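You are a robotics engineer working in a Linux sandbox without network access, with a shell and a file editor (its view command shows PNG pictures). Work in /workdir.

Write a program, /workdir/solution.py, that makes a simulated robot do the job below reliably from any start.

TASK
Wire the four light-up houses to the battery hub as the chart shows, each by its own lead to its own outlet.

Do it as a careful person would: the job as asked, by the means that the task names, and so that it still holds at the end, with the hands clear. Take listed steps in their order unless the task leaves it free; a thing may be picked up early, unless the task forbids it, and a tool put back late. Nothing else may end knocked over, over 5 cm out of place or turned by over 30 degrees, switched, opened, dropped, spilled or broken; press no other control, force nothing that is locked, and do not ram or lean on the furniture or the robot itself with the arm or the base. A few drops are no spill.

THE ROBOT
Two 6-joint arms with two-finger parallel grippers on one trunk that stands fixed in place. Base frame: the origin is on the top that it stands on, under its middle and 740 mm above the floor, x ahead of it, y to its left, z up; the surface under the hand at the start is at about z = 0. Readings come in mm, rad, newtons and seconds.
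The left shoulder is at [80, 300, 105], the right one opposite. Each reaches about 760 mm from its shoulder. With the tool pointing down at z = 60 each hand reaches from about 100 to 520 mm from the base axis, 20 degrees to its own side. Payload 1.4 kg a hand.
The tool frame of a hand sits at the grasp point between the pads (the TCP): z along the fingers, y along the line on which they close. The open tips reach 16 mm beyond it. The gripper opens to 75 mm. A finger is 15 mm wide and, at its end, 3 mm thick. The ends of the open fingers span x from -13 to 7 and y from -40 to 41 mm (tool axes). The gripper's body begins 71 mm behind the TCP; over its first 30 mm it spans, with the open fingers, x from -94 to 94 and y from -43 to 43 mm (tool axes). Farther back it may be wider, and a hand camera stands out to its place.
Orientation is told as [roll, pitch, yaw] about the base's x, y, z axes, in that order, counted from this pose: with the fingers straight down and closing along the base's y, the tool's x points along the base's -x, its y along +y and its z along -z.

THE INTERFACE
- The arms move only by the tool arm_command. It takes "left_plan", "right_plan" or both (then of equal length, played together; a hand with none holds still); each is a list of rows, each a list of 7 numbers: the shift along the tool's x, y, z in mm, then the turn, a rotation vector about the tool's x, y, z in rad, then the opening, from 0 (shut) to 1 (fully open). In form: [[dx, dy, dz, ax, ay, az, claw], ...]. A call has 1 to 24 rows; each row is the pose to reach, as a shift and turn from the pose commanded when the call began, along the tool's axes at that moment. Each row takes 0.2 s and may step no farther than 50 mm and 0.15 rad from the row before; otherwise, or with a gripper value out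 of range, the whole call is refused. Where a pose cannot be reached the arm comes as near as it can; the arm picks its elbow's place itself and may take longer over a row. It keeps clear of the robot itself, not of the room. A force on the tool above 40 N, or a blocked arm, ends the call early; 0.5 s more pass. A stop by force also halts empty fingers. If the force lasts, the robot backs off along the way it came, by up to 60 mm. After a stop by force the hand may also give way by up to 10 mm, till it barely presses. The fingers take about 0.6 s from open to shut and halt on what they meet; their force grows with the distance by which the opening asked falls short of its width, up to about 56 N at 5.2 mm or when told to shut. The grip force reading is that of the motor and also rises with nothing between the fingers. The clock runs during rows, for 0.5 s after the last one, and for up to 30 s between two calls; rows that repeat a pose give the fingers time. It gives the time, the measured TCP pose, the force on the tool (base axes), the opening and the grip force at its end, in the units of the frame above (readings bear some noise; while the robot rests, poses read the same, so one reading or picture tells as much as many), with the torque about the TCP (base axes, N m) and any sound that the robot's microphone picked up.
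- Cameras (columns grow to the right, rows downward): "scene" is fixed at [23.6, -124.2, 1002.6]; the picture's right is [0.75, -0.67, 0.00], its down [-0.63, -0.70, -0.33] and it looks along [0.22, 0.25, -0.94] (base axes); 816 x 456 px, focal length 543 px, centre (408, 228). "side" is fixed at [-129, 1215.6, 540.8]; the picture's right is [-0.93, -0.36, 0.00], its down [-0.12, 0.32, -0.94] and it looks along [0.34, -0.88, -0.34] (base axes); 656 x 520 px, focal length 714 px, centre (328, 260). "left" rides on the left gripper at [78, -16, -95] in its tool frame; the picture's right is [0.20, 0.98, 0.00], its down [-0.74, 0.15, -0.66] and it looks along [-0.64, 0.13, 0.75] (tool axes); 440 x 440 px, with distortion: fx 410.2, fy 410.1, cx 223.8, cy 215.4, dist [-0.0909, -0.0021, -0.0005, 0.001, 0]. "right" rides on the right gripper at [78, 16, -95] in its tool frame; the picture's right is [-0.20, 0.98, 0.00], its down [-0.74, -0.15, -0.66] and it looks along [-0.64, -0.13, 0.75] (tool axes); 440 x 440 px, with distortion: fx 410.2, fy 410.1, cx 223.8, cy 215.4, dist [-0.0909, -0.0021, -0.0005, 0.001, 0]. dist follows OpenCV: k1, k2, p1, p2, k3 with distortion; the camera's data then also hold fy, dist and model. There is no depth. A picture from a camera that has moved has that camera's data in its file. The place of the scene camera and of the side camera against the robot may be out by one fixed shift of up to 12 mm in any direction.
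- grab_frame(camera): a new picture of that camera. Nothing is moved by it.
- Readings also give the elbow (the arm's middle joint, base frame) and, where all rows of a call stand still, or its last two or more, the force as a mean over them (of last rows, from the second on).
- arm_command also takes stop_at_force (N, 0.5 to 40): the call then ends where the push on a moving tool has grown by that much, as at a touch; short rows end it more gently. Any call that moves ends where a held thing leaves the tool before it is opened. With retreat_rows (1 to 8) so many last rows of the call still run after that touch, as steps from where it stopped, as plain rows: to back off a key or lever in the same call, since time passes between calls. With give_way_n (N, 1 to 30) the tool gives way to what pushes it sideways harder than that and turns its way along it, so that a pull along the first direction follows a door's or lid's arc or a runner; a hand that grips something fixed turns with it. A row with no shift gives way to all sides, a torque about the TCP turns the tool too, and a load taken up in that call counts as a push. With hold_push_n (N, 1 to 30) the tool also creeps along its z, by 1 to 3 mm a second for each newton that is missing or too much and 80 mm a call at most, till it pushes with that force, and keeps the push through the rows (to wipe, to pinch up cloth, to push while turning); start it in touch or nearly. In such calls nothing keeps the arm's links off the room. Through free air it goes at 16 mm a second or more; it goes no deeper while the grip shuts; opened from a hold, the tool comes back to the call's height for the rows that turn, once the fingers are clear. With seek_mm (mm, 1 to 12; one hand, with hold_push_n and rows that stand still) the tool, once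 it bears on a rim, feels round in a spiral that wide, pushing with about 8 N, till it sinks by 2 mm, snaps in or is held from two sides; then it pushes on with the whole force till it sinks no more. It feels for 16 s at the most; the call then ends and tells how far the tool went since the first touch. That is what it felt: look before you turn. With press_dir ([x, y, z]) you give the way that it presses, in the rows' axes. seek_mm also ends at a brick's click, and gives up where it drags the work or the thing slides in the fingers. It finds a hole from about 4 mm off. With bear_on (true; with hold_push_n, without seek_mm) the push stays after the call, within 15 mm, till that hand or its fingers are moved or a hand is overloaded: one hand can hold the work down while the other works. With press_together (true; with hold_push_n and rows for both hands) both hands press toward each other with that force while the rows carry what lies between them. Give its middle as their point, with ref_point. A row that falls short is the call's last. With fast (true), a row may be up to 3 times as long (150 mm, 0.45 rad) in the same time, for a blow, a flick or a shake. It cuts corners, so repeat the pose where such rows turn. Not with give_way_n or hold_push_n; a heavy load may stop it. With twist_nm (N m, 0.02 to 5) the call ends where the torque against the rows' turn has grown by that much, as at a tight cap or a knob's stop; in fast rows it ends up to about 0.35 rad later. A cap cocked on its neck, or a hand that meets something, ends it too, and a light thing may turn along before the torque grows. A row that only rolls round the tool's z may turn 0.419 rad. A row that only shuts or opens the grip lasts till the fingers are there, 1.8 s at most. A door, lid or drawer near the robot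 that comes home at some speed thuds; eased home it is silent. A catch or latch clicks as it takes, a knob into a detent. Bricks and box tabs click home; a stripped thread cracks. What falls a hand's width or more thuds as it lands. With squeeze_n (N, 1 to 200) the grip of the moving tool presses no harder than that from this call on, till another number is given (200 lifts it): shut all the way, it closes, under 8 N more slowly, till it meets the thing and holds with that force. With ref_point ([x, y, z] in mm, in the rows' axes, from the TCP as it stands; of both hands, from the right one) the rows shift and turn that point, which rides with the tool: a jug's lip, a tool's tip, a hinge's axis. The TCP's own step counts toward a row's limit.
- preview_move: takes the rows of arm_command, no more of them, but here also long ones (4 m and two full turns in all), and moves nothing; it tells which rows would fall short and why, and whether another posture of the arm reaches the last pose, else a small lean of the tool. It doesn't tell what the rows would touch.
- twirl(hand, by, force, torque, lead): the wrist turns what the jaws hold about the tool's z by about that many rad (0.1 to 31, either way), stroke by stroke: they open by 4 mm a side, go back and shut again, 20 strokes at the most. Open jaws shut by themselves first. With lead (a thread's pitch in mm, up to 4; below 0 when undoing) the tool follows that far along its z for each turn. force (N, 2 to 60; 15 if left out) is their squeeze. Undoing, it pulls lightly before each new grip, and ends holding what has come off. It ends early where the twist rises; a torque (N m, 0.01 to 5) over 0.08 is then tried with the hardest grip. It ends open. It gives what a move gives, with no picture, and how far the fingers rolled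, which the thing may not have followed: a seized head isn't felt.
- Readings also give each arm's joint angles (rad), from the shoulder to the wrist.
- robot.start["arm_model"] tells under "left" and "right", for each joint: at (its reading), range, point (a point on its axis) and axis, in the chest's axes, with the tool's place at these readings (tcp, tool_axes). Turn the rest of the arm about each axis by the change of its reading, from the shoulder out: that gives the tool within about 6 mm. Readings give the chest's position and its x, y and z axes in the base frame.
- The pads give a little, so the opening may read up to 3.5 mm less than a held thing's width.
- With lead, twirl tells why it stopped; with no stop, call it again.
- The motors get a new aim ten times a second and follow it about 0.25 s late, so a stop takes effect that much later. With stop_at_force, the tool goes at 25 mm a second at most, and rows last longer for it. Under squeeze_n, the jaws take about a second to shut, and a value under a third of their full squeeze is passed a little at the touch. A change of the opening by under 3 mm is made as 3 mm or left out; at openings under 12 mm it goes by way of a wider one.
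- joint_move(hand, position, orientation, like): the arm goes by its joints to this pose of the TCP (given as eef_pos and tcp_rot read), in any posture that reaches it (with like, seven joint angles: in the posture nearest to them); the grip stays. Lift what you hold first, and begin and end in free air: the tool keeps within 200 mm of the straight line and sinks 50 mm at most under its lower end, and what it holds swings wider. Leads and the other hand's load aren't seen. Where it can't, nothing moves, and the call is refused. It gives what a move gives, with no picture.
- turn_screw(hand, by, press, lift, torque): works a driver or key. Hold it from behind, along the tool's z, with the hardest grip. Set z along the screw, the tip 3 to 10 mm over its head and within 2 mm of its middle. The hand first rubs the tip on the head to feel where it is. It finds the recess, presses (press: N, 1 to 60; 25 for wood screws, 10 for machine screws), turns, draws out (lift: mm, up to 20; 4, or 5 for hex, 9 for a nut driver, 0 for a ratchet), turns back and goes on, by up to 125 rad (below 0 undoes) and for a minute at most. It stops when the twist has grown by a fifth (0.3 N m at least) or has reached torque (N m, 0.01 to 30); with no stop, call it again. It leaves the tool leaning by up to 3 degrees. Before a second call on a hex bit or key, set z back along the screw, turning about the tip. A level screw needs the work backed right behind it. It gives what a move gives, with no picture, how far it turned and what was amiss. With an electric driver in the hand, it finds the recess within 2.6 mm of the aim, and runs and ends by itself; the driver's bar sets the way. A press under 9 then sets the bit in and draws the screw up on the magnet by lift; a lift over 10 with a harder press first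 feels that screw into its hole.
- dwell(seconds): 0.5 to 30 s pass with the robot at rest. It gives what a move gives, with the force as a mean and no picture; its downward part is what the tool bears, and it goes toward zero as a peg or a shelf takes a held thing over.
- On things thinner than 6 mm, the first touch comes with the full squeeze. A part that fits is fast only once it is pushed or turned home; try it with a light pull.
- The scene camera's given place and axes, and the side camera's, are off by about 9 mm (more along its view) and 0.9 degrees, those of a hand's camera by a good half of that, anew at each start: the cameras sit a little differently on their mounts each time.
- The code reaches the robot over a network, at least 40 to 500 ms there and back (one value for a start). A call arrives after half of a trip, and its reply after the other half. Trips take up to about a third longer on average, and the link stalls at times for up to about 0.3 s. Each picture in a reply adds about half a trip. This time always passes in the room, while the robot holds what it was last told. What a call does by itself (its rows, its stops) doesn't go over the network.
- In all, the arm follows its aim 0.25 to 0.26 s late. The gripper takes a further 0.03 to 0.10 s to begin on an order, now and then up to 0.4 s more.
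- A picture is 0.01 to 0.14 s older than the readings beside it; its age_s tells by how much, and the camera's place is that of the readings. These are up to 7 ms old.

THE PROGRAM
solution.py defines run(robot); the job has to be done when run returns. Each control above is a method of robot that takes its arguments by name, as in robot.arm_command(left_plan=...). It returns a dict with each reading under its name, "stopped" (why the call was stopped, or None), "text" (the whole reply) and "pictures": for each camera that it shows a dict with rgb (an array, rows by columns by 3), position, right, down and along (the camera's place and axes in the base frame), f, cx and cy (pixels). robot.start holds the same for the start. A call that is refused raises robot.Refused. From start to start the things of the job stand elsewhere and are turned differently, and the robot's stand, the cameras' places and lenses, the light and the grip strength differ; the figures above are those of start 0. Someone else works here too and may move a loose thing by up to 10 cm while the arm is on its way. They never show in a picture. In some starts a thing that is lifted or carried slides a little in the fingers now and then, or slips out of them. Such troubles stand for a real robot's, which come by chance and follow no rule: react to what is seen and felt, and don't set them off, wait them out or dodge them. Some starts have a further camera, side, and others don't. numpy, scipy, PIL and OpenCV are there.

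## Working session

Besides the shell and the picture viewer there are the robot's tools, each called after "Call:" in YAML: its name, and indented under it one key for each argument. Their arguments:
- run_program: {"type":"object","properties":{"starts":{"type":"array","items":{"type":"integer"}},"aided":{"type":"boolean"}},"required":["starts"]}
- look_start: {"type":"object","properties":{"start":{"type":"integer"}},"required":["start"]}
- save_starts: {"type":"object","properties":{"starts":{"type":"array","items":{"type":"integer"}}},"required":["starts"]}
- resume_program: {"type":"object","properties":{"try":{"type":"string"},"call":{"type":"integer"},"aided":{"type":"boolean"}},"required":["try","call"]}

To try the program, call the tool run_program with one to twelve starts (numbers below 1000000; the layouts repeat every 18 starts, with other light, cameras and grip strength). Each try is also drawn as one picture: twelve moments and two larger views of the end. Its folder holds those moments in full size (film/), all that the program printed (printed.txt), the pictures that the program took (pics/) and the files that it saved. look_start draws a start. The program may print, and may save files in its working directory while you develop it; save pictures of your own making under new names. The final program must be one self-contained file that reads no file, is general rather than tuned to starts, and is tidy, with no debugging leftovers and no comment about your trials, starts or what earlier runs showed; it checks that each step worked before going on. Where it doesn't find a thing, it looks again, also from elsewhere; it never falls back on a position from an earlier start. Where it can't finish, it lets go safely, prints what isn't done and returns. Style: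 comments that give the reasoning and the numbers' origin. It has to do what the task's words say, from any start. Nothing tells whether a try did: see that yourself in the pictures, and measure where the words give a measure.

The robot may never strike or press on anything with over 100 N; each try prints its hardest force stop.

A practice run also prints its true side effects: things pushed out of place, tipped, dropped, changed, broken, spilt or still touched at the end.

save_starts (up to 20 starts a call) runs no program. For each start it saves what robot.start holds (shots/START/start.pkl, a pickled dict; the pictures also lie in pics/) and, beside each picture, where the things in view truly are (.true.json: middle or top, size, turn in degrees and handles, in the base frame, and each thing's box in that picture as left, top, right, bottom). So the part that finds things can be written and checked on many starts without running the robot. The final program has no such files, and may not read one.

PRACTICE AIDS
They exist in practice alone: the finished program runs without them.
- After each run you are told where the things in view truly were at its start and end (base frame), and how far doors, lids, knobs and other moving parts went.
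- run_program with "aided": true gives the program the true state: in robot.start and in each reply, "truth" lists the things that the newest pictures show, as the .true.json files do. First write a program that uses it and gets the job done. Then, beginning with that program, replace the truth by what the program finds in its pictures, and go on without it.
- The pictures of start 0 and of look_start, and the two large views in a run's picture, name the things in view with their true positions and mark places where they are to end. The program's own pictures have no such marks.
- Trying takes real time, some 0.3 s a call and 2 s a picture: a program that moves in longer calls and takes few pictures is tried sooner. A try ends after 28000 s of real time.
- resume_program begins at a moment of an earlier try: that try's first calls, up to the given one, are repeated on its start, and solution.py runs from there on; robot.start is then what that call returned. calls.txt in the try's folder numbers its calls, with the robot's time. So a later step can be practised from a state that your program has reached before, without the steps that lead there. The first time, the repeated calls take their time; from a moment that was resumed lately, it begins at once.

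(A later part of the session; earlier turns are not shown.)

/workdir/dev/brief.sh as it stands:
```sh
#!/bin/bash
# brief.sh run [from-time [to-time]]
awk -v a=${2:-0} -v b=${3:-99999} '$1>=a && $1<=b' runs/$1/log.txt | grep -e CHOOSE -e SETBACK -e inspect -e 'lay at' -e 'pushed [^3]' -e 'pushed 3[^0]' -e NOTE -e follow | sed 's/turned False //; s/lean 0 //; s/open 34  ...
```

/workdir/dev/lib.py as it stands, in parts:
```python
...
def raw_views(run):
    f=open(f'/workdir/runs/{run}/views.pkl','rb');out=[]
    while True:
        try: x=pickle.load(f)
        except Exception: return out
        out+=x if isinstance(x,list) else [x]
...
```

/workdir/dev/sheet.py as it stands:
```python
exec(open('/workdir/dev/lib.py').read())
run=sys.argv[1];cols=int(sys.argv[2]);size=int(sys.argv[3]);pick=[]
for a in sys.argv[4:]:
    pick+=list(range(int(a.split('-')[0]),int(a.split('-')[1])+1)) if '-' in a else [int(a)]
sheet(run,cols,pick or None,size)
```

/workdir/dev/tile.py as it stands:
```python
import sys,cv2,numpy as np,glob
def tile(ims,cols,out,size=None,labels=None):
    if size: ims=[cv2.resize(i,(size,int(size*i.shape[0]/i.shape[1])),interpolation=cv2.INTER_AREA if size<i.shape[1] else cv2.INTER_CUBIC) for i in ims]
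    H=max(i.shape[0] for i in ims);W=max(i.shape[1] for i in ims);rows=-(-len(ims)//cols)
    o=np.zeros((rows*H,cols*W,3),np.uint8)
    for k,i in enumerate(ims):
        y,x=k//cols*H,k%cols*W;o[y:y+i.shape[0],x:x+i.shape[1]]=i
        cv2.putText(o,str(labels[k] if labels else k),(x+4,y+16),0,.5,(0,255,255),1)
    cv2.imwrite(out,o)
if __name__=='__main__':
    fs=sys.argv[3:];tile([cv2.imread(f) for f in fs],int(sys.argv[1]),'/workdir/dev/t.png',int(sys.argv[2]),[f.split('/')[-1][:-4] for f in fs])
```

```bash
cd /workdir && bash dev/brief.sh 025_start27 380 640 | cut -c1-200 | head -150
```

```text
 390 v92 lay at [240. -20. 7.5] 0
 402 v94 CHOOSE red [239. -24. 9] 32 left its house 3.5
 416 v95 NOTE cords [10. 11] landing -5
 459 v111 inspect red its house [1.5 0.2 -0.2] [1. 0.6 0.3] support 1.0 83 inside 1.0
 459 v111 NOTE orders [('yb', 0.0), ('by', 6.7)]
 459 v111 CHOOSE yellow [285. -113. 9] 88 right outlet 1 2.2
 470 v112 SETBACK the yellow plug is no longer where it was
 470 v112 CHOOSE yellow [283. -72. 8] 83 right open 26 outlet 1 2.4
 473 v113 NOTE cords [-9. -8. -7. -6. -5. 11. -10. -9. -8. -7. -6. -5. -9. -8. -7. -6. -5] landing 10
 487 v119 SETBACK another cord hangs on the yellow plug
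 487 v119 lay at [220. -80. 7.5] 86
 500 v121 CHOOSE yellow [291. -64. 8] 71 right outlet 1 2.1
 522 v130 SETBACK another cord hangs on the yellow plug
 522 v130 lay at [320. -120. 7.5] 69
 535 v132 CHOOSE yellow [329. -122. 7] 55 right outlet 1 1.9
 561 v146 SETBACK another cord hangs on the yellow plug
 561 v146 lay at [320. -120. 7.5] 52
 574 v148 SETBACK in look the right arm was held up: stopped in row 6 (right hand): the force on the tool passed its limit at 52 N
 578 v148 SETBACK in look the right arm was held up: stopped in row 5 (right hand): the force on the tool passed its limit at 54 N
 578 v148 SETBACK no hand can get at the yellow cord
 578 v148 CHOOSE yellow [322. -119. 6] 51 right lean 0.15 open 26 outlet 1 2.9
 580 v149 NOTE cords [11. 12] landing 0
 604 v157 SETBACK a cord holds the yellow plug back
 604 v157 lay at [320. -140. 7.5] 52
 618 v159 CHOOSE yellow [194. -92. 9] 104 right outlet 1 3.0
 626 v160 SETBACK the yellow plug is no longer where it was
 626 v160 CHOOSE yellow [315. -121. 6] 35 right open 26 outlet 1 3.0
```

```bash
cd /workdir && awk '$1>=520 && $1<=610' runs/025_start27/log.txt | cut -c1-220 | grep -v -e ' down ' -e ' fit ' ; python3 dev/sheet.py 025_start27 4 400 130-132 146-149 157; grep -n -e ' 5[67][0-9]\.' runs/025_start27/calls.txt | cut -c1-200 | head -30
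```

```text
  520 v129     hold [-0.7  0.1 -0.7] [0.3  0.2 -0.2] w 14.1 known 0.43 best 0.98 109
  522 v130     hold [-0.2 -0.  -1. ] [0.1 0.9 0.1] w 14.1 known 0.95 best 0.97 107
  522 v130 SETBACK another cord hangs on the yellow plug
  522 v130   lay at [320.  -120.     7.5] 69
  528 v130   travel right 3 legs to [308. -150.   62] miss [10.7 17.   9.1]
  530 v131   laid high by [1.1 -2.5 -0.3]
  535 v132    note yellow [[329,-122, 7], 55, 0.86, 72)]
  535 v132 CHOOSE yellow [329. -122.    7] 55 right tilt 0.5 turned False lean 0 open 34 outlet 1 1.9
  538 v132   travel right 1 legs to [316. -140.   63] miss [7.5 10.9  3.9]
  538 v133    note yellow [[330,-120, 6], 55, 0.91, 89)]
  559 v145     hold [1.3  0.  -0.5] [-0.3 -0.2 -0.4] w 14.1 known 0.19 best 0.88 104
  561 v146     hold [1.4  0.1 -0.5] [0.2  0.8 -0.5] w 14.1 known 0.84 best 0.85 103
  561 v146 SETBACK another cord hangs on the yellow plug
  561 v146   lay at [320.  -120.     7.5] 52
  563 v146   travel right 1 legs to [299. -147.   61] miss [21.3 15.7  9.6]
  566 v147   laid high by [2.6 1.5 4.4]
  570 v148    note yellow [[322,-119, 6], 51, 0.74, 47)]
  574 v148 SETBACK in look the right arm was held up: stopped in row 6 (right hand): the force on the tool passed its limit at 52 N (the readings are from after the stop); the commanded pose is now the measured one
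  576 v148 SETBACK in look the right arm was held up: stopped in row 6 (right hand): the force on the tool passed its limit at 52 N (the readings are from after the stop); the commanded pose is now the measured one
  578 v148 SETBACK in look the right arm was held up: stopped in row 5 (right hand): the force on the tool passed its limit at 54 N (the readings are from after the stop); the commanded pose is now the measured one
  578 v148 SETBACK no hand can get at the yellow cord
  578 v148 CHOOSE yellow [322. -119.    6] 51 right tilt 0.5 turned False lean 0.15 open 26 outlet 1 2.9
  580 v148   travel right 1 legs to [309. -137.   63] miss [6.4 13.4 16.6]
  580 v149    note yellow [[322,-117, 7], 51, 0.81, 68)]
  580 v149 NOTE cords [11. 12] landing 0
  594 v156     hold [0.3  0.  -1.5] [-2.  -0.4  0.2] w 14.2 known 0.24 best 0.78 108
  598 v157     hold [0.1  0.1 -1.4] [-1.9 -0.1  0.1] w 14.2 known 0.79 best 0.79 108
  604 v157   travel right 2 legs to [309.  55.  72] miss [6.6 -39.2 -19.8]
  604 v157 SETBACK a cord holds the yellow plug back
  604 v157   lay at [320.  -140.     7.5] 52
369:369 561.0 s arm_command
370:370 561.2 s grab_frame
371:371 563.1 s arm_command
372:372 563.3 s grab_frame
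373:373 565.6 s arm_command
374:374 566.7 s arm_command
375:375 568.6 s arm_command
376:376 570.5 s arm_command
377:377 570.7 s grab_frame
378:378 572.5 s arm_command
379:379 574.3 s arm_command
380:380 576.2 s arm_command
381:381 577.9 s arm_command
```

View /workdir/dev/t.png

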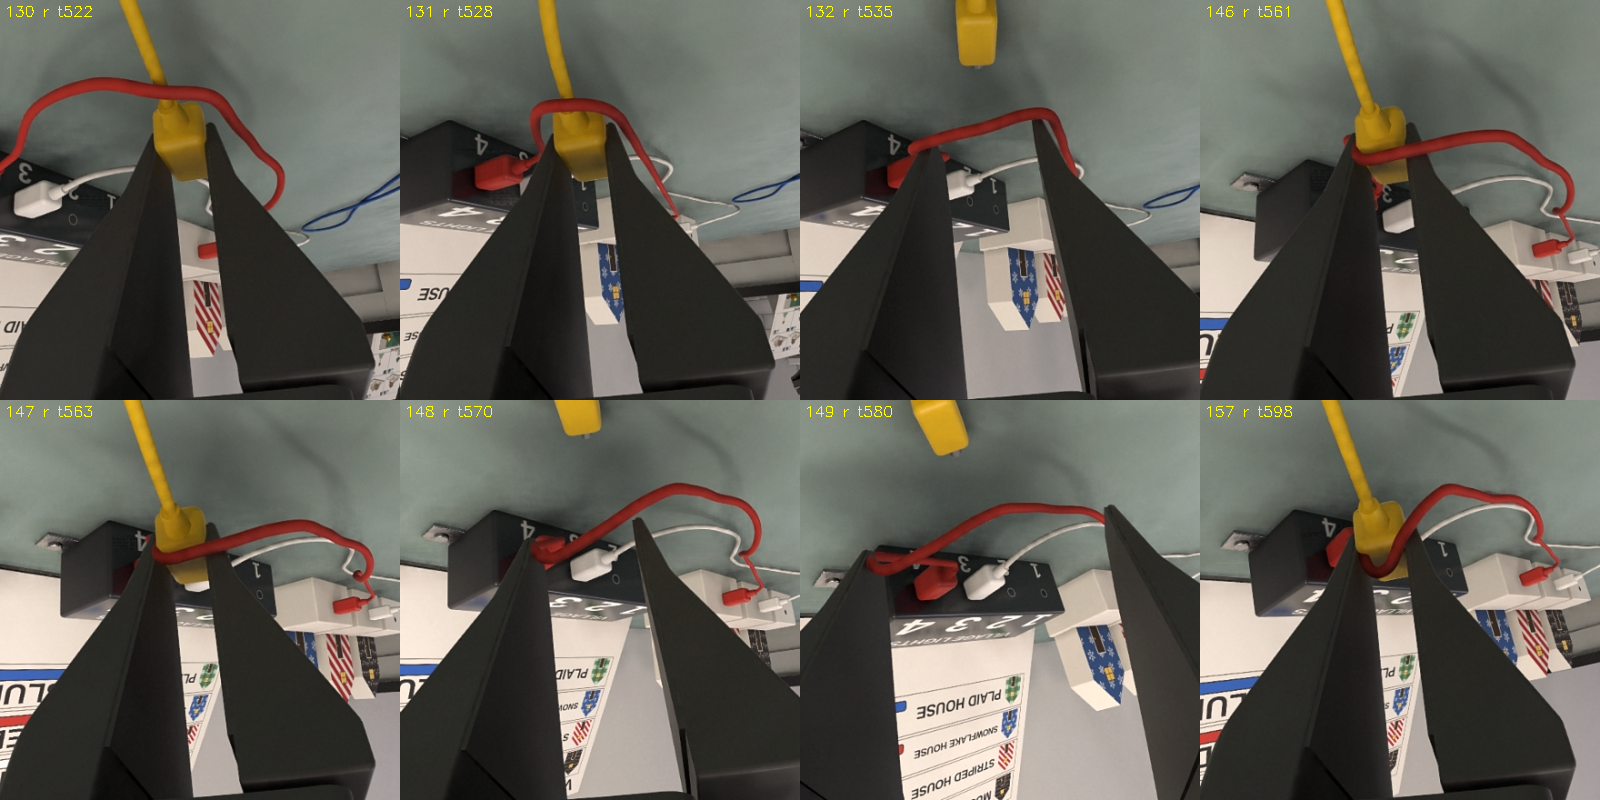

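```bash
cd /workdir && awk '$1>=535 && $1<=562' runs/025_start27/log.txt | cut -c1-160 ; python3 dev/sheet.py 025_start27 4 400 133-140 142-145
```

```text
  535 v132    note yellow [[329,-122, 7], 55, 0.86, 72)]
  535 v132 CHOOSE yellow [329. -122.    7] 55 right tilt 0.5 turned False lean 0 open 34 outlet 1 1.9
  538 v132   travel right 1 legs to [316. -140.   63] miss [7.5 10.9  3.9]
  538 v133    note yellow [[330,-120, 6], 55, 0.91, 89)]
  540 v134      fit [328.7 -118.8    6.2] 55 0.86 88
  540 v134    down 19 -5 miss [0.   4.9 -0.6] [0.9 0.5 0.8]
  542 v135      fit [328.2 -118.8    6.4] 55 0.87 88
  542 v135    down 19 -5 miss [0.1  4.5 -0.6] [0.7 0.3 0.7]
  543 v136      fit [328.1 -118.2    6.6] 56 0.87 86
  543 v136    down 19 -5 miss [-0.   3.1 -0.5] [0.6 0.1 0.5]
  544 v137      fit [328.1 -118.1    6.3] 56 0.87 86
  544 v137    down 19 -5 miss [0.5 1.6 0.3] [0.3 0.1 0.3]
  546 v138      fit [329.2 -118.9    5.9] 56 0.83 89
  546 v138    down 0 -5 miss [-1.   2.  -4.3] [1.2  1.6 -0.3]
  548 v139      fit [328.4 -119.2    6. ] 56 0.83 91
  548 v139    down 0 -5 miss [-1.5  1.9 -3.5] [0.7  0.9 -0. ]
  550 v140      fit [328.2 -119.     6. ] 56 0.83 91
  550 v140    down 0 -5 miss [-1.6  2.1 -3.6] [0.6 0.9 0.1]
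  551 v141      fit [327.1 -118.9    6. ] 55 0.83 89
  551 v141    down 0 -5 miss [-1.4  2.2 -3.6] [0.4  0.8 -0.3]
  553 v142      fit [327.1 -118.2    5.9] 55 0.83 91
  553 v142    down 0 0 miss [2.8  1.9 -2.1] [0.2 0.6 0.1]
  555 v143      fit [326.4 -117.8    5.9] 55 0.81 93
  555 v143    down 0 0 miss [2.1  1.5 -0.7] [0.1 0.1 0.2]
  556 v144      fit [327.  -117.     6.2] 55 0.82 93
  556 v144    down 0 0 miss [1.6  2.  -0.8] [0.3 0.3 0.2]
  559 v145     hold [1.3  0.  -0.5] [-0.3 -0.2 -0.4] w 14.1 known 0.19 best 0.88 104
  561 v146     hold [1.4  0.1 -0.5] [0.2  0.8 -0.5] w 14.1 known 0.84 best 0.85 103
  561 v146 SETBACK another cord hangs on the yellow plug
  561 v146   lay at [320.  -120.     7.5] 52
```

View /workdir/dev/t.png

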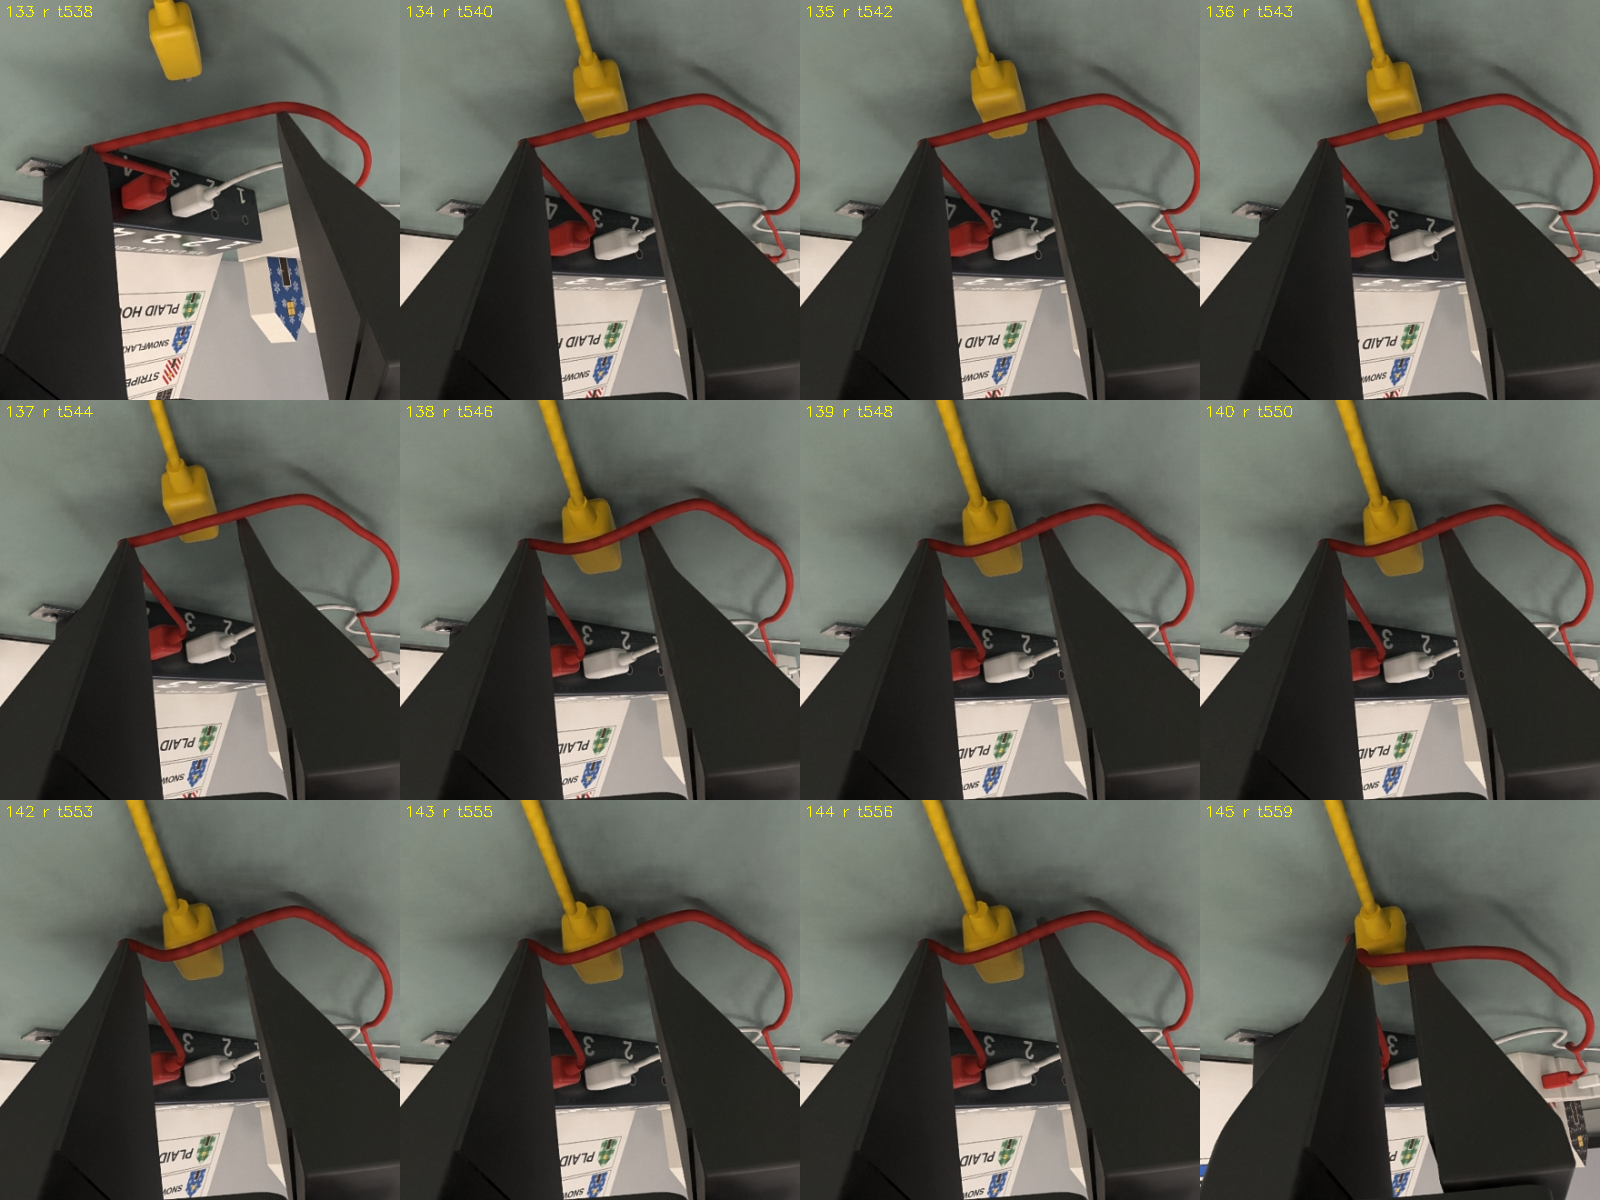

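```bash
cd /workdir && grep -n -e 'another cord' -e 'holds the' runs/0{17,2[0-9]}_start*/log.txt | cut -c1-140; grep -n -A22 '^def caught_cord' parts/d_find.py; grep -n -A18 '^def crossings' parts/d_find.py; cat dev/sheet.py; cat dev/lib.py
```

```text
runs/017_start18/log.txt:390:  655 v156 SETBACK another cord hangs on the red plug
runs/017_start20/log.txt:564:  780 v228 SETBACK another cord hangs on the white plug
runs/025_start27/log.txt:298:  487 v119 SETBACK another cord hangs on the yellow plug
runs/025_start27/log.txt:322:  522 v130 SETBACK another cord hangs on the yellow plug
runs/025_start27/log.txt:354:  561 v146 SETBACK another cord hangs on the yellow plug
runs/025_start27/log.txt:382:  604 v157 SETBACK a cord holds the yellow plug back
runs/025_start27/log.txt:464:  732 v192 SETBACK another cord hangs on the yellow plug
132:def caught_cord(view, colour, plug):
133-    """Does another lead's cord hang on the held plug, or the fingers' ends? It then
134-    hides them, while the cords on the table are hidden by them."""
135-    stub = np.vstack([circle(-X * 22, 2.2), circle(-X * 33, 2.2)])
136-    parts = [plug.at(part) for part in (PLUG_BODY, PLUG_BOOT, stub)] + [view.tool.at(tip) for tip in finger_parts(14)[:2]]
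137-    covered = cv2.erode(view.whole.free - view.whole.hiding(parts, 0).free, np.ones((5, 5)))
138-    # A cord is 12 px thick there and covers 270 px or more; gloss and what shows past the outline, 170 at most.
139-    return any((cv2.morphologyEx(np.float32(view.likeness(c) > 0.7), cv2.MORPH_OPEN, np.ones((6, 6))) * covered).sum() > 220
140-               for c in COLOURS if c != colour)
141-
142-
143-CORD_Z, CORD_STEP = 3.0, 6.0
144-
145-
146-def on_cord(view, colour, pose, reach, swing):
147-    """The pose on a cord, x along it, that lies within reach mm beside this one and
148-    is turned by swing at most; and how plainly the cord shows there, from 0 to 1."""
149-    aside, turn = (v.ravel() for v in np.meshgrid(np.arange(-reach, reach + 0.1, 0.8), np.arange(-swing, swing + 0.01, 0.1)))
150-    # Rows of probes along a cord that is 3.6 mm thick: three on it, two beside it.
151-    probes = np.arange(-7.5, 8, 1.5)[:, None] + 1j * np.array([0, -1.2, 1.2, -4.5, 4.5])
152-    probes = 1j * aside[:, None, None] + np.exp(1j * turn)[:, None, None] * probes
153-    uv = view.project(pose.at(np.stack([probes.real, probes.imag, 0 * probes.real], axis=-1)))
154-    scores = sample(view.strands(colour) * view.free, uv).mean(axis=1) @ [0.4, 0.3, 0.3, -0.4, -0.4]
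117:def crossings(view, colour, pose):
118-    """The places along a plug at which other leads' cords lie across its body."""
119-    def shown(y):
120-        uv = view.project(pose.at(along[:, None] * X + [0, y, PLUG_HALF + 1.5]))
121-        like = sum(sample(view.likeness(c), uv) for c in COLOURS if c != colour) * sample(view.free, uv)
122-        return along[(like > 0.6) & (abs(along) < PLUG_FRONT + abs(y))]
123-
124-    along = np.arange(-24, 25, 1.0)
125-    over = shown(0)
126-    if len(over) < 2:       # a cord is 3.6 mm thick
127-        return along[:0]
128-    # Beside the plug, cords that lie farther off on the table show too.
129-    return np.r_[over, [x for y in (-10, 10) for x in shown(y) if abs(over - x).min() < 10]]
130-
131-
132-def caught_cord(view, colour, plug):
133-    """Does another lead's cord hang on the held plug, or the fingers' ends? It then
134-    hides them, while the cords on the table are hidden by them."""
135-    stub = np.vstack([circle(-X * 22, 2.2), circle(-X * 33, 2.2)])
exec(open('/workdir/dev/lib.py').read())
run=sys.argv[1];cols=int(sys.argv[2]);size=int(sys.argv[3]);pick=[]
for a in sys.argv[4:]:
    pick+=list(range(int(a.split('-')[0]),int(a.split('-')[1])+1)) if '-' in a else [int(a)]
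sheet(run,cols,pick or None,size)
import glob,json,pickle,sys,os,time
for f in sorted(glob.glob('/workdir/parts/*.py')): exec(compile(open(f).read(),f,'exec'))
sys.path.insert(0,'/workdir/dev')
from tile import tile
np.set_printoptions(suppress=True,precision=2,linewidth=170)
def loadpic(f):
    j=json.load(open(f[:-4]+'.json'));j['rgb']=cv2.imread(f)[...,::-1].copy();return j
def tool_of(r,side): return Pose(r[side+'_eef_pos'],Rotation.from_euler('xyz',r[side+'_tcp_rot']).as_matrix()@TOOL_DOWN)
def draw(view,items,z=2,crop=None,mask=True):
    im=np.clip(view.rgb,0,255).astype(np.uint8)[...,::-1].copy()
    if mask: im[(view.free<.5)&(cv2.dilate(view.free,np.ones((3,3)))>.5)]=(255,128,0)
    pts=[]
    for shape,pose in items:
        f=find_edges(view,shape(view,pose),pose,2)
        if f is None: continue
        P,n,t,tr,g=f;uv=view.project(pose.at(P));pts+=list(zip(uv,(tr>.5)&(abs(((uv-t)*n).sum(1))<1)))
    lo=np.zeros(2,int)
    if crop and pts:
        U=np.array([p[0] for p in pts]);lo=np.maximum(U.min(0)-crop,0).astype(int);hi=(U.max(0)+crop).astype(int);im=im[lo[1]:hi[1],lo[0]:hi[0]]
    im=cv2.resize(im,None,fx=z,fy=z,interpolation=cv2.INTER_CUBIC)
    for q,o in pts: cv2.circle(im,tuple(((q-lo+.5)*z).astype(int).tolist()),1,(0,255,0) if o else (255,0,255),-1)
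    return im
def joint_cal(items,make,params,free,iters=4,reach=2.5):
    """items: [view,pose,extra]; refine poses and the shape's parameters together"""
    for it in range(iters):
        H=np.zeros((len(free),len(free)));b=np.zeros(len(free));sup=[]
        for item in items:
            v,pose,ex=item;sh=make(ex,**params);fit=fit_shape(v,sh,pose,spread_of([50,50,50,.1,.1,.1]),(reach,2));item[1]=pose=fit.pose;sup.append(fit.support)
            P,n,t,tr,g=find_edges(v,sh(v,pose),pose,reach);W=pose.at(P);uv=v.project(W);m=((uv-t)*n).sum(1)
            G=np.stack([((v.project(W+.1*e)-uv)*n).sum(1)/.1 for e in (X,Y,Z)],1);G=np.c_[G,np.cross(W-pose.p,G)]
            D=[]
            for k in free:
                g2=make(ex,**dict(params,**{k:params[k]+.1}))(v,pose);d=np.zeros(len(P))
                for gi,(P2,n2,_) in enumerate(g2):
                    s=g==gi
                    if not s.any() or not len(P2): continue
                    u2=v.project(pose.at(P2));j=(np.linalg.norm(uv[s][:,None]-u2,axis=2)+20*(1-n[s]@n2.T)).argmin(1)
                    d[s]=np.clip(((u2[j]-uv[s])*(n[s]+n2[j])/2).sum(1)/.1,-8,8)
                D.append(d)
            D=np.array(D).T;w=tr/(1+(m/.6)**2);A=G.T@(G*w[:,None])+np.diag([1e-4]*3+[50]*3);B=G.T@(D*w[:,None]);Ai=np.linalg.inv(A)
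            H+=D.T@(D*w[:,None])-B.T@Ai@B;b+=D.T@(w*m)-B.T@Ai@(G.T@(w*m))
        st=-np.linalg.solve(H+np.eye(len(free))*.5,b)
        for k,s in zip(free,st): params[k]=round(float(params[k]+np.clip(s,-1,1)),2)
        print(params,'support',np.round(np.mean(sup),3),np.round(np.min(sup),2))
    return params
def load_run(pattern,tag=None):
    out=[]
    for f in sorted(glob.glob('/workdir/runs/'+pattern+'/pics.pkl')):
        for p in pickle.load(open(f,'rb')):
            p['run']=f.split('/')[-2]
            if tag is None or p['tag']==tag: out.append(p)
    return out
EYES={}
def view_of(p):
    key=(p['run'],p['side']);mount=Pose(*p['mount'])
    if key not in EYES:
        EYES[key]=find_camera(loadpic(f'/workdir/runs/{key[0]}/pics/000_{key[1]}.png'),mount,75.)
        if EYES[key] is None:
            q=[q for q in load_run(p['run'],'finger') if q['side']==p['side']][0];EYES[key]=find_camera(q,mount,q['width']);print('start picture failed',key)
    tool=camera_pose(p)@mount.inv();v=View(p,tool@EYES[key]);v.tool=tool;v.width=p['width']
    w0=v;v=v.hiding([tool.at(q) for q in finger_parts(v.width)+[FINGER_RAILS]],2);v.whole=w0
    return v
COL=['red','yellow','blue','white']
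def log(*a,when=True): pass
def raw_views(run):
    f=open(f'/workdir/runs/{run}/views.pkl','rb');out=[]
    while True:
        try: x=pickle.load(f)
        except Exception: return out
        out+=x if isinstance(x,list) else [x]
def load_views(run,pick=None):
    out=[];R=raw_views(run)
    for tag,rgb,cp,cR,tp,tR,f,c,dist,w in (R if pick is None else [R[i] for i in pick if i<len(R)]):
        v=View(dict(rgb=rgb,f=f[0],fy=f[1],cx=c[0]+.5,cy=c[1]+.5,dist=dist),Pose(cp,cR));v.tool=Pose(tp,tR);v.width=w;v.tag=tag
        w0=v;v=v.hiding([v.tool.at(q) for q in finger_parts(w)+[FINGER_RAILS]],2);v.whole=w0;out.append(v)
    return out
def sheet(run,cols=4,pick=None,size=None):
    V=load_views(run,pick)
    tile([v.rgb.clip(0,255).astype(np.uint8)[...,::-1].copy() for v in V],cols,'/workdir/dev/t.png',size,[v.tag for v in V])
```

```bash
cd /workdir && for r in runs/025_start*; do echo == $r; grep SETBACK $r/log.txt | cut -c1-130 | uniq -f2 -c; done
```

```text
== runs/025_start26
      1   220 v64  SETBACK the blue plug is no longer where it was
      1   402 v120 SETBACK the yellow plug is no longer where it was
      1   431 v132 SETBACK the fingers do not get down by the yellow plug
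      1   478 v139 SETBACK the yellow plug needs another grip
      1   537 v153 SETBACK no hand can get at the yellow cord
      1   600 v171 SETBACK the yellow plug is no longer where it was
== runs/025_start27
      1   470 v112 SETBACK the yellow plug is no longer where it was
      3   487 v119 SETBACK another cord hangs on the yellow plug
      2   574 v148 SETBACK in look the right arm was held up: stopped in row 6 (right hand): the force on the tool passed its limit at 52 
      1   578 v148 SETBACK in look the right arm was held up: stopped in row 5 (right hand): the force on the tool passed its limit at 54 
      1   578 v148 SETBACK no hand can get at the yellow cord
      1   604 v157 SETBACK a cord holds the yellow plug back
      2   626 v160 SETBACK the yellow plug is no longer where it was
      1   732 v192 SETBACK another cord hangs on the yellow plug
      1   856 v227 SETBACK the blue plug is no longer where it was
== runs/025_start29
      1   161 v26  SETBACK the blue plug needs another grip
      9   605 v123 SETBACK a pose is out of reach
      2   759 v144 SETBACK the blue plug is no longer where it was
== runs/025_start31
      4   221 v54  SETBACK the white plug is no longer where it was
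      1   534 v142 SETBACK the yellow plug is no longer where it was
      1   797 v215 SETBACK the blue plug needs another grip
      1   850 v232 SETBACK the fingers do not get down by the blue plug
== runs/025_start33
      1   350 v102 SETBACK the blue plug is no longer where it was
      1   497 v149 SETBACK the blue plug needs another grip
      1   693 v211 SETBACK the blue plug is no longer where it was
== runs/025_start38
      1   464 v99  SETBACK the white plug is no longer where it was
      1   697 v151 SETBACK the red plug needs another grip
      1   706 v152 SETBACK the red plug is no longer where it was
```

```bash
cd /workdir && cat > dev/t_multi.py <<'E'
exec(open('/workdir/dev/lib.py').read())
# usage: cols size run:ids run:ids
cols=int(sys.argv[1]);size=int(sys.argv[2]);ims=[];tags=[]
for a in sys.argv[3:]:
    run,ids=a.split(':');pick=[]
    for s in ids.split(','): pick+=list(range(int(s.split('-')[0]),int(s.split('-')[1])+1)) if '-' in s else [int(s)]
    R=raw_views(run)
    for i in pick:
        ims.append(R[i][1][...,::-1].copy());tags.append(run[:3]+'/'+run[9:]+' '+R[i][0])
tile(ims,cols,'/workdir/dev/t.png',size,tags)
E
python3 dev/t_multi.py 5 320 017_start18:154-158 017_start20:226-230 025_start27:113,118-121 025_start27:158,159,191-193; awk '$1>=640 && $1<=780' runs/025_start27/log.txt | grep -e CHOOSE -e SETBACK -e inspect -e 'lay at' -e NOTE | cut -c1-150
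```

```text
  691 v184   inspect yellow outlet 1 [0.1 0.3 0.2] [0.3 -0.3 -0.7] support 1.0 110 inside 1.0
  691 v184 CHOOSE yellow [158. -68.   8] 107 right tilt 0.5 turned False lean 0 open 34 None 4.8
  700 v185 SETBACK the yellow plug is no longer where it was
  700 v185 CHOOSE yellow [138. -51.   9] -167 left tilt 0.5 turned False lean 0 open 34 its house 3.3
  732 v192 SETBACK another cord hangs on the yellow plug
  732 v192   lay at [180.  -80.    7.5] -103
  743 v194 CHOOSE yellow [180. -78.  13] -119 left tilt 0.5 turned False lean 0 open 34 its house 4.1
```

View /workdir/dev/t.png

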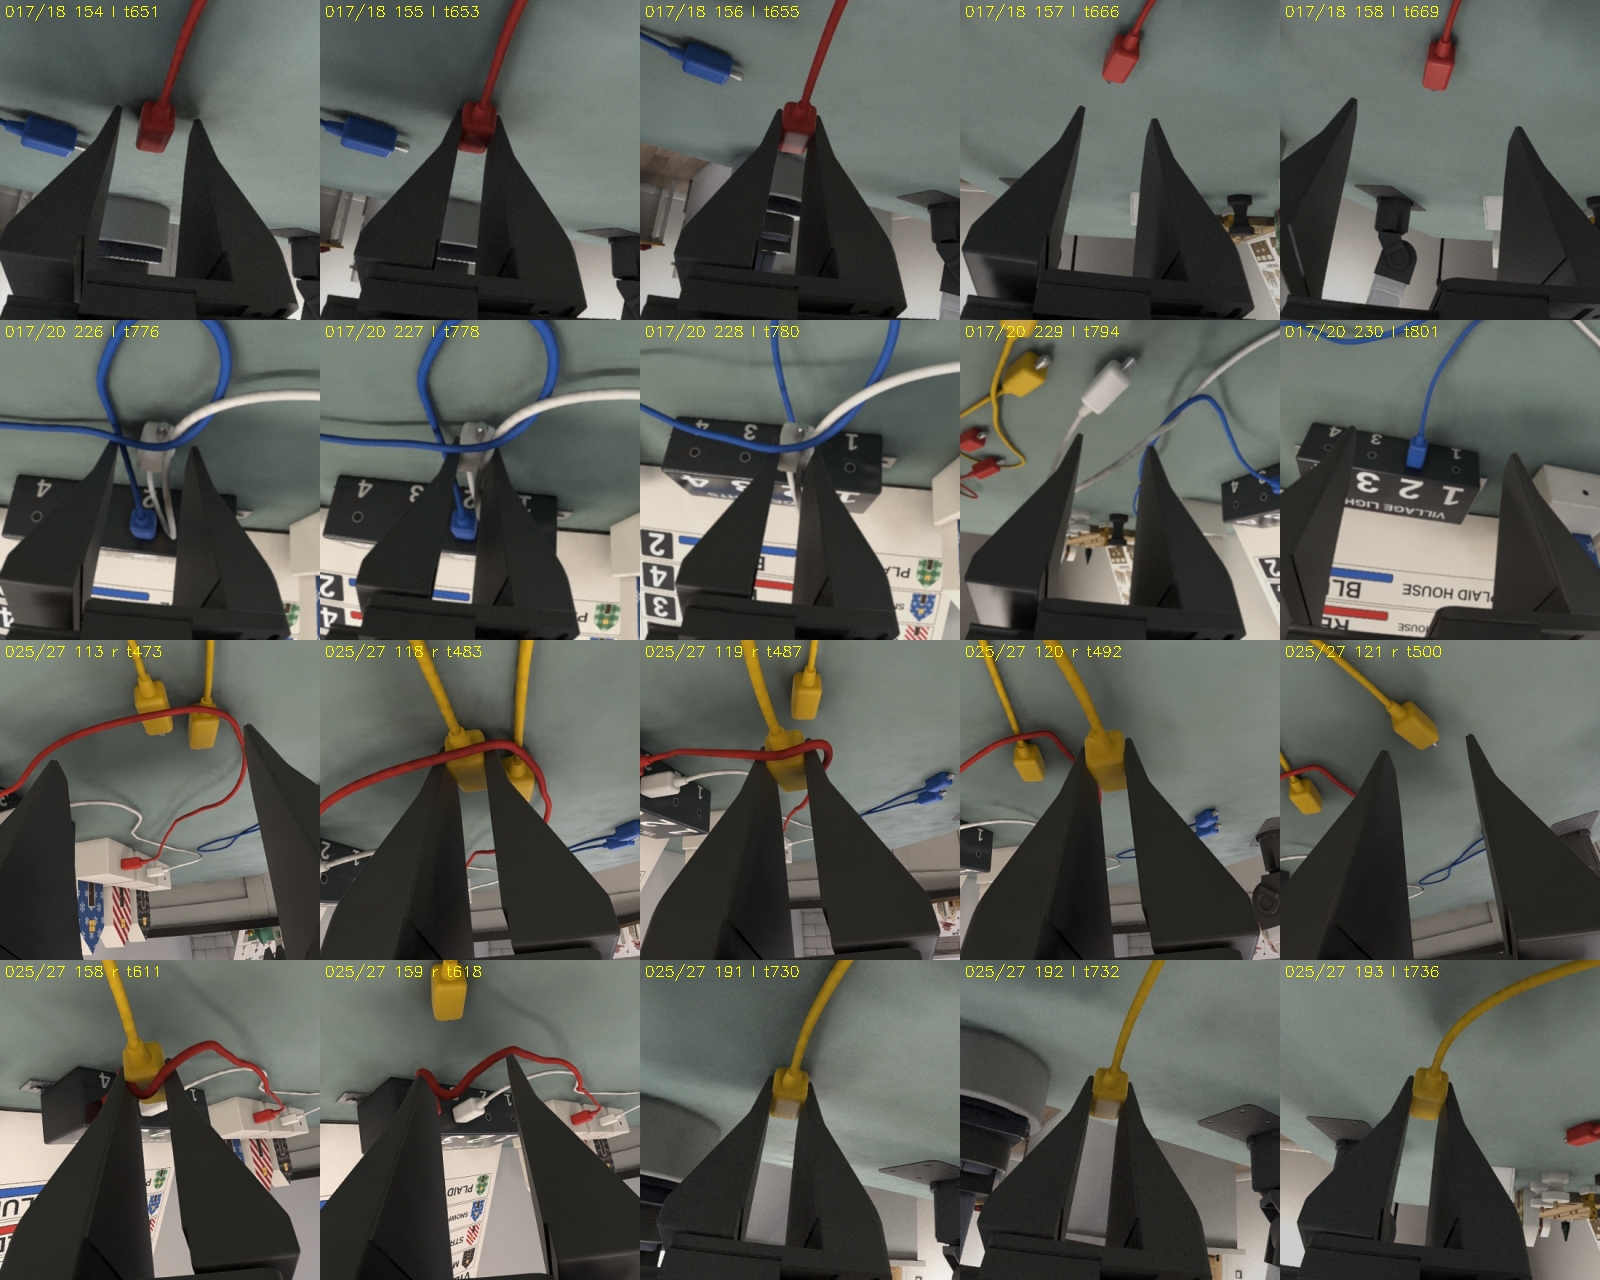

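```bash
cd /workdir && python3 dev/t_multi.py 5 320 025_start27:160-164; sed -n 1,140p parts/b_view.py
```

```text
# ---------------------------------------------------------------- pictures

def sample(image, uv):
    """The image's values at the pixel places uv (any shape, last axis 2)."""
    uv = np.asarray(uv, np.float32)
    grid = uv.reshape(-1, uv.shape[-2] if uv.ndim > 1 else 1, 2)
    out = cv2.remap(image, grid[..., 0], grid[..., 1], cv2.INTER_LINEAR,
                    borderMode=cv2.BORDER_CONSTANT, borderValue=0)
    return out.reshape(uv.shape[:-1] + image.shape[2:])


def ramp(value, low, high):
    return np.clip((value - low) / (high - low), 0, 1)


def camera_pose(picture):
    u, _, v = np.linalg.svd(np.array([picture[k] for k in ("right", "down", "along")], float))
    return Pose(picture["position"], (u @ v).T)


class View:
    """One picture with its camera; colours are told against the green table,
    which takes out each camera's brightness and colour cast."""

    def __init__(self, picture, pose=None):
        self.pose = pose or camera_pose(picture)
        self.f = np.array([picture["f"], picture.get("fy", picture["f"])], float)
        self.c = np.array([picture["cx"], picture["cy"]], float) - 0.5
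        self.dist = np.array(picture.get("dist", np.zeros(5)), float)
        self.rgb = np.asarray(picture["rgb"], np.float32)[..., :3]
        self.free = np.zeros(self.rgb.shape[:2], np.float32)    # 0 where hidden
        self.free[2:-2, 2:-2] = 1
        log = np.log(cv2.GaussianBlur(self.rgb, (0, 0), 0.8) + 4)
        red, blue, light = log[..., 0] - log[..., 1], log[..., 2] - log[..., 1], log[..., 1]
        # The table is the commonest mid-bright colour that lacks red.
        table = (red > -0.3) & (red < -0.045) & (abs(blue + 0.04) < 0.13) & (light > 4.1)
        table &= cv2.resize(self.on_level(np.moveaxis(np.mgrid[:table.shape[1]:20, :table.shape[0]:20], 0, -1), 0)[..., 0].T,
                            table.shape[::-1]) < 500
        if table.sum() > 500:
            tone = [np.median(v[table]) for v in (red, blue, light)]
        else:
            tone = [-0.1, -0.04, 4.8]
        self.red, self.blue, self.light = red - tone[0], blue - tone[1], light - tone[2]
        self.rgb = self.rgb * np.float32(125 / np.exp(tone[2]))
        self.maps, self.slopes = {}, None

    def project(self, points):
        local = (np.asarray(points, float) - self.pose.p) @ self.pose.R
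        depth = np.maximum(local[..., 2], 1)
        x, y = local[..., 0] / depth, local[..., 1] / depth
        k1, k2, p1, p2, k3 = self.dist
        r = np.minimum(x * x + y * y, 1.5)
        gain = 1 + r * (k1 + r * (k2 + r * k3))
        return np.stack([x * gain + 2 * p1 * x * y + p2 * (r + 2 * x * x),
                         y * gain + 2 * p2 * x * y + p1 * (r + 2 * y * y)], -1) * self.f + self.c

    def ray(self, uv):
        lens = np.array([[self.f[0], 0, self.c[0]], [0, self.f[1], self.c[1]], [0, 0, 1]])
        flat = cv2.undistortPoints(np.asarray(uv, float).reshape(-1, 1, 2), lens, self.dist)[:, 0]
        return (np.c_[flat, np.ones(len(flat))] @ self.pose.R.T).reshape(np.shape(uv)[:-1] + (3,))

    def on_level(self, uv, z):
        """Where the rays through uv meet the height z."""
        ray = self.ray(uv)
        return self.pose.p + ray * (z - self.pose.p[2]) / np.minimum(ray[..., 2:], -0.02)

    def scale(self, point):
        """Pixels per mm at a point."""
        return self.f[0] / max((point - self.pose.p) @ self.pose.R[:, 2], 1)

    def sees(self, points):
        return sample(self.free, self.project(points)) > 0.9

    def hiding(self, parts, margin):
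        """This view without what lies behind these convex parts."""
        view = copy.copy(self)
        view.free, view.slopes = self.free.copy(), None
        for part in parts:
            hull = cv2.convexHull(np.clip(self.project(part), -3000, 3000).round().astype(np.int32))
            cv2.fillConvexPoly(view.free, hull, 0)
            cv2.polylines(view.free, [hull], True, 0, 2 * margin)
        return view

    def strands(self, colour):
        """The likeness for cords. The table may look white in the hand's shadow, but
        a white cord is lighter than what lies round it."""
        if colour != "white":
            return self.likeness(colour)
        if "strands" not in self.maps:
            self.maps["strands"] = self.likeness(colour) * ramp(self.light - cv2.blur(self.light, (41, 41)), 0.03, 0.15)
        return self.maps["strands"]

    def likeness(self, colour):
        """0 to 1 for each pixel. In logs against the table, (red, blue) is about
        (1.2, -0.1) for red, (0.35, -1.3) for yellow, (-0.4, 0.6) for blue and
        (0.15, 0) for white, in light and in shade."""
        if colour not in self.maps:
            red, blue, light = self.red, self.blue, self.light
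            if colour == "red":
                like = ramp(red, 0.4, 0.8) * ramp(blue, -0.9, -0.6)
            elif colour == "yellow":
                like = ramp(blue, -0.4, -0.8) * ramp(red, 0.9, 0.7)
            elif colour == "blue":
                like = ramp(blue, 0.18, 0.4) * ramp(red, 0.05, -0.1)
            else:
                like = (ramp(red + 0.12 * np.clip(light, 0, 1), 0.04, 0.11) * ramp(red, 0.42, 0.3)
                        * ramp(abs(blue), 0.28, 0.17) * ramp(light, -0.6, -0.35))
            self.maps[colour] = like.astype(np.float32)
        return self.maps[colour]


# ---------------------------------------------------------------- fitting a shape to edges
# A shape gives, for a view and a pose, groups of (points in its own frame,
# their normals in the picture, a scorer). A scorer rates each step of the
# profiles that run along the normals, half a pixel apart.

def slope(profile, order=1):
    return gaussian_filter1d(profile, 1.4, axis=1, order=order, mode="nearest") * 2 ** order


def contrast(view, uv):
    return np.linalg.norm(slope(sample(view.rgb, uv)), axis=2) / 1.7


def darker(view, uv):
    change = slope(sample(view.rgb, uv))
    return np.linalg.norm(change, axis=2) / 1.7 * (change @ [1, 0.5, 0.5] < 0)


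def thin_line(view, uv):
    return np.maximum(-slope(sample(view.rgb, uv).mean(axis=2), 2), 0)


def leaving(colour):
    """Scores edges at which this colour ends."""
    def scorer(view, uv):
        like = sample(view.likeness(colour), uv)
        drop = -gaussian_filter1d(like, 3.0, axis=1, order=1, mode="nearest") * 7.5
        return contrast(view, uv) * ramp(drop, 0.05, 0.6)
```

View /workdir/dev/t.png

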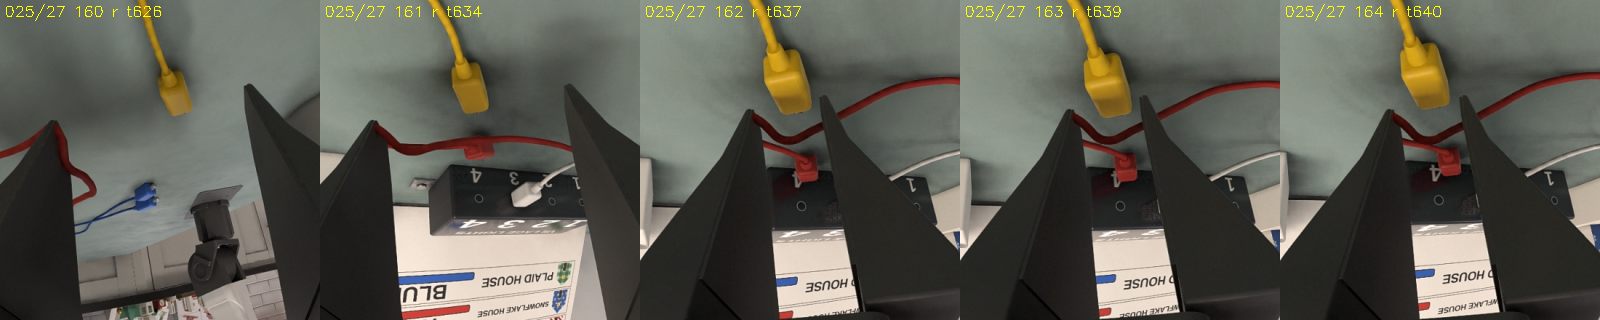

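```bash
cd /workdir && python3 dev/t_multi.py 5 320 025_start27:166,168,170,172,174,176,178,180,182,183,184,185; awk '$1>=626 && $1<=702' runs/025_start27/log.txt | grep -v -e ' fit ' -e ' down ' -e sight | cut -c1-150; tail -22 runs/025_start27/log.txt | cut -c1-150
```

```text
  626 v159   travel right 3 legs to [200. -113.   65] miss [-14.9  -5.5  -1.7]
  626 v160    note yellow [[158,-68, 8], 107, 0.98, 60)]
  626 v160    note blue [[179,130, 8], -122, 0.69, 32)]
  626 v160 SETBACK the yellow plug is no longer where it was
  626 v160 CHOOSE yellow [315. -121.    6] 35 right tilt 0.5 turned False lean 0 open 26 outlet 1 3.0
  634 v160   travel right 3 legs to [298. -134.   63] miss [-6.6 -2.  -4.3]
  634 v161    note yellow [[320,-118, 7], 35, 0.95, 75)]
  654 v171     hold [-1.2  0.1  2.7] [-0.  -0.1 -0.4] w 14.1 known 0.62 best 0.79 104
  656 v172     hold [-0.5  0.   2.5] [0.4 -0.6  0.1] w 14.1 known 0.79 best 0.79 103
  662 v172   travel right 3 legs to [310.  56.  68] miss [-0.9  0.1 -0.5]
  662 v173     hold [-0.4  0.   2.3] [0.3 -1.3  0.4] w 14.1 known 0.73 best 0.78 103
  664 v174    tip [-41.9   2.2  11.1] [-0.1 -0.1  0.2]
  666 v175    tip [-20.2   0.4  -2.1] [-0.4  0.3  0.4]
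  668 v176     hold [-0.4  0.   2.3] [0.3 -1.3  0.4] w 14.1 known 0.75 best 0.74 104
  668 v176    tip [-6.1  1.6  0.1] [-0.2  0.2  0.5]
  670 v177     hold [-0.4  0.   2.3] [0.3 -1.3  0.4] w 14.2 known 0.71 best 0.74 106
  670 v177    tip [-6.4  0.7 -3.5] [-0.1  0.2 -0.1]
  672 v178     hold [-0.4  0.   2.3] [0.3 -1.3  0.4] w 14.1 known 0.7 best 0.72 104
  672 v178    tip [-6.   0.5 -2.1] [-0.3  0.2  0.3]
  673 v179     hold [-0.4  0.   2.3] [0.3 -1.3  0.4] w 14.1 known 0.69 best 0.74 105
  673 v179    tip [-6.2  0.4  1.2] [0.3 -0.1  0. ]
  675 v180     hold [-0.4  0.   2.3] [0.3 -1.3  0.4] w 14.1 known 0.69 best 0.72 105
  675 v180    tip [-5.6 -0.3  1.3] [0.1 -0.1  0.2]
  676 v181     hold [-0.4  0.   2.3] [0.3 -1.3  0.4] w 14.1 known 0.69 best 0.75 104
  676 v181    tip [-5.2  0.   1.4] [0.2 -0.2  0.3]
  681 v182    tip [3.5  0.1 -0.1] [-0.7  0.4  0.7]
  685 v182    pushed 30
  685 v183    tip [10.3  0.1 -0.2] [-0.3 -0.1  0.5]
  691 v184   inspect yellow outlet 1 [0.1 0.3 0.2] [0.3 -0.3 -0.7] support 1.0 110 inside 1.0
  691 v184 CHOOSE yellow [158. -68.   8] 107 right tilt 0.5 turned False lean 0 open 34 None 4.8
  700 v184   travel right 2 legs to [164. -89.  63] miss [1.5 0.7 0.8]
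  700 v185    note yellow [[138,-51, 9], -167, 0.94, 124)]
  700 v185 SETBACK the yellow plug is no longer where it was
  700 v185 CHOOSE yellow [138. -51.   9] -167 left tilt 0.5 turned False lean 0 open 34 its house 3.3
 1058 v282     sight [427.6 -214.8   -0.6] [-0.   0.2 -0.5] 1.0 153
 1058 v282   inspect blue its house [0.  -0.2 -0.3] [-3.   0.2 -0.6] support 1.0 81 inside 1.0
 1061 v282   travel right 1 legs to [357.  -4. 135] miss [-1.5  0.7 -0.7]
 1061 v283     sight [429.6  -4.1  -0.8] [-0.2  0.6 -0.5] 1.0 150
 1061 v283   inspect blue outlet 2 [-0.1 -0.3  0.3] [0.1 0.4 0.4] support 1.0 78 inside 1.0
 1061 v283     sight [429.6  -4.1  -0.8] [-0.2  0.6 -0.5] 1.0 150
 1061 v283   inspect red outlet 4 [0.4 -0.2  0.2] [1.8 0.8 0.4] support 1.0 76 inside 1.0
 1061 v283     sight [429.6  -4.1  -0.8] [-0.2  0.6 -0.5] 1.0 150
 1061 v283   inspect white outlet 3 [-0.3  0.2  0. ] [0.3 -0.4 -0.5] support 1.0 77 inside 1.0
 1061 v283     sight [429.6  -4.1  -0.8] [-0.2  0.6 -0.5] 1.0 150
 1061 v283   inspect yellow outlet 1 [-0.1  0.2  0.4] [-0.6 -0.5 -1. ] support 1.0 82 inside 1.0
 1067 v283   travel right 1 legs to [250. -470.  200] miss [0.1  1.2 -0.7]
 1070 v283   travel left 1 legs to [398. 190. 132] miss [0.6 -2.1  0.2]
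 1070 v284     sight [431.4 196.7  -0.5] [0.2  0.5 -0.7] 1.0 154
 1070 v284   inspect red its house [-0.6  0.7 -0.2] [0.7  0.6 -0.8] support 1.0 83 inside 1.0
 1073 v284   travel left 1 legs to [399. 291. 132] miss [0.  1.5 1.1]
 1073 v285     sight [432.2 298.6  -0.7] [0.   0.5 -0.4] 1.0 155
 1073 v285   inspect white its house [-0.3 -0.1 -0.3] [0.2 0.6 0.7] support 1.0 84 inside 1.0
 1076 v285   travel left 1 legs to [399. 392. 132] miss [-0.2 -0.2 -1.5]
 1076 v286     sight [432.1 399.5  -1.2] [0.1  0.7 -0.4] 1.0 154
 1076 v286   inspect yellow its house [-0.1 -0.2 -0.1] [2.  0.  1.1] support 1.0 83 inside 1.0
 1079 v286   travel left 1 legs to [250. 470. 200] miss [-2.5  0.8  0.1]
```

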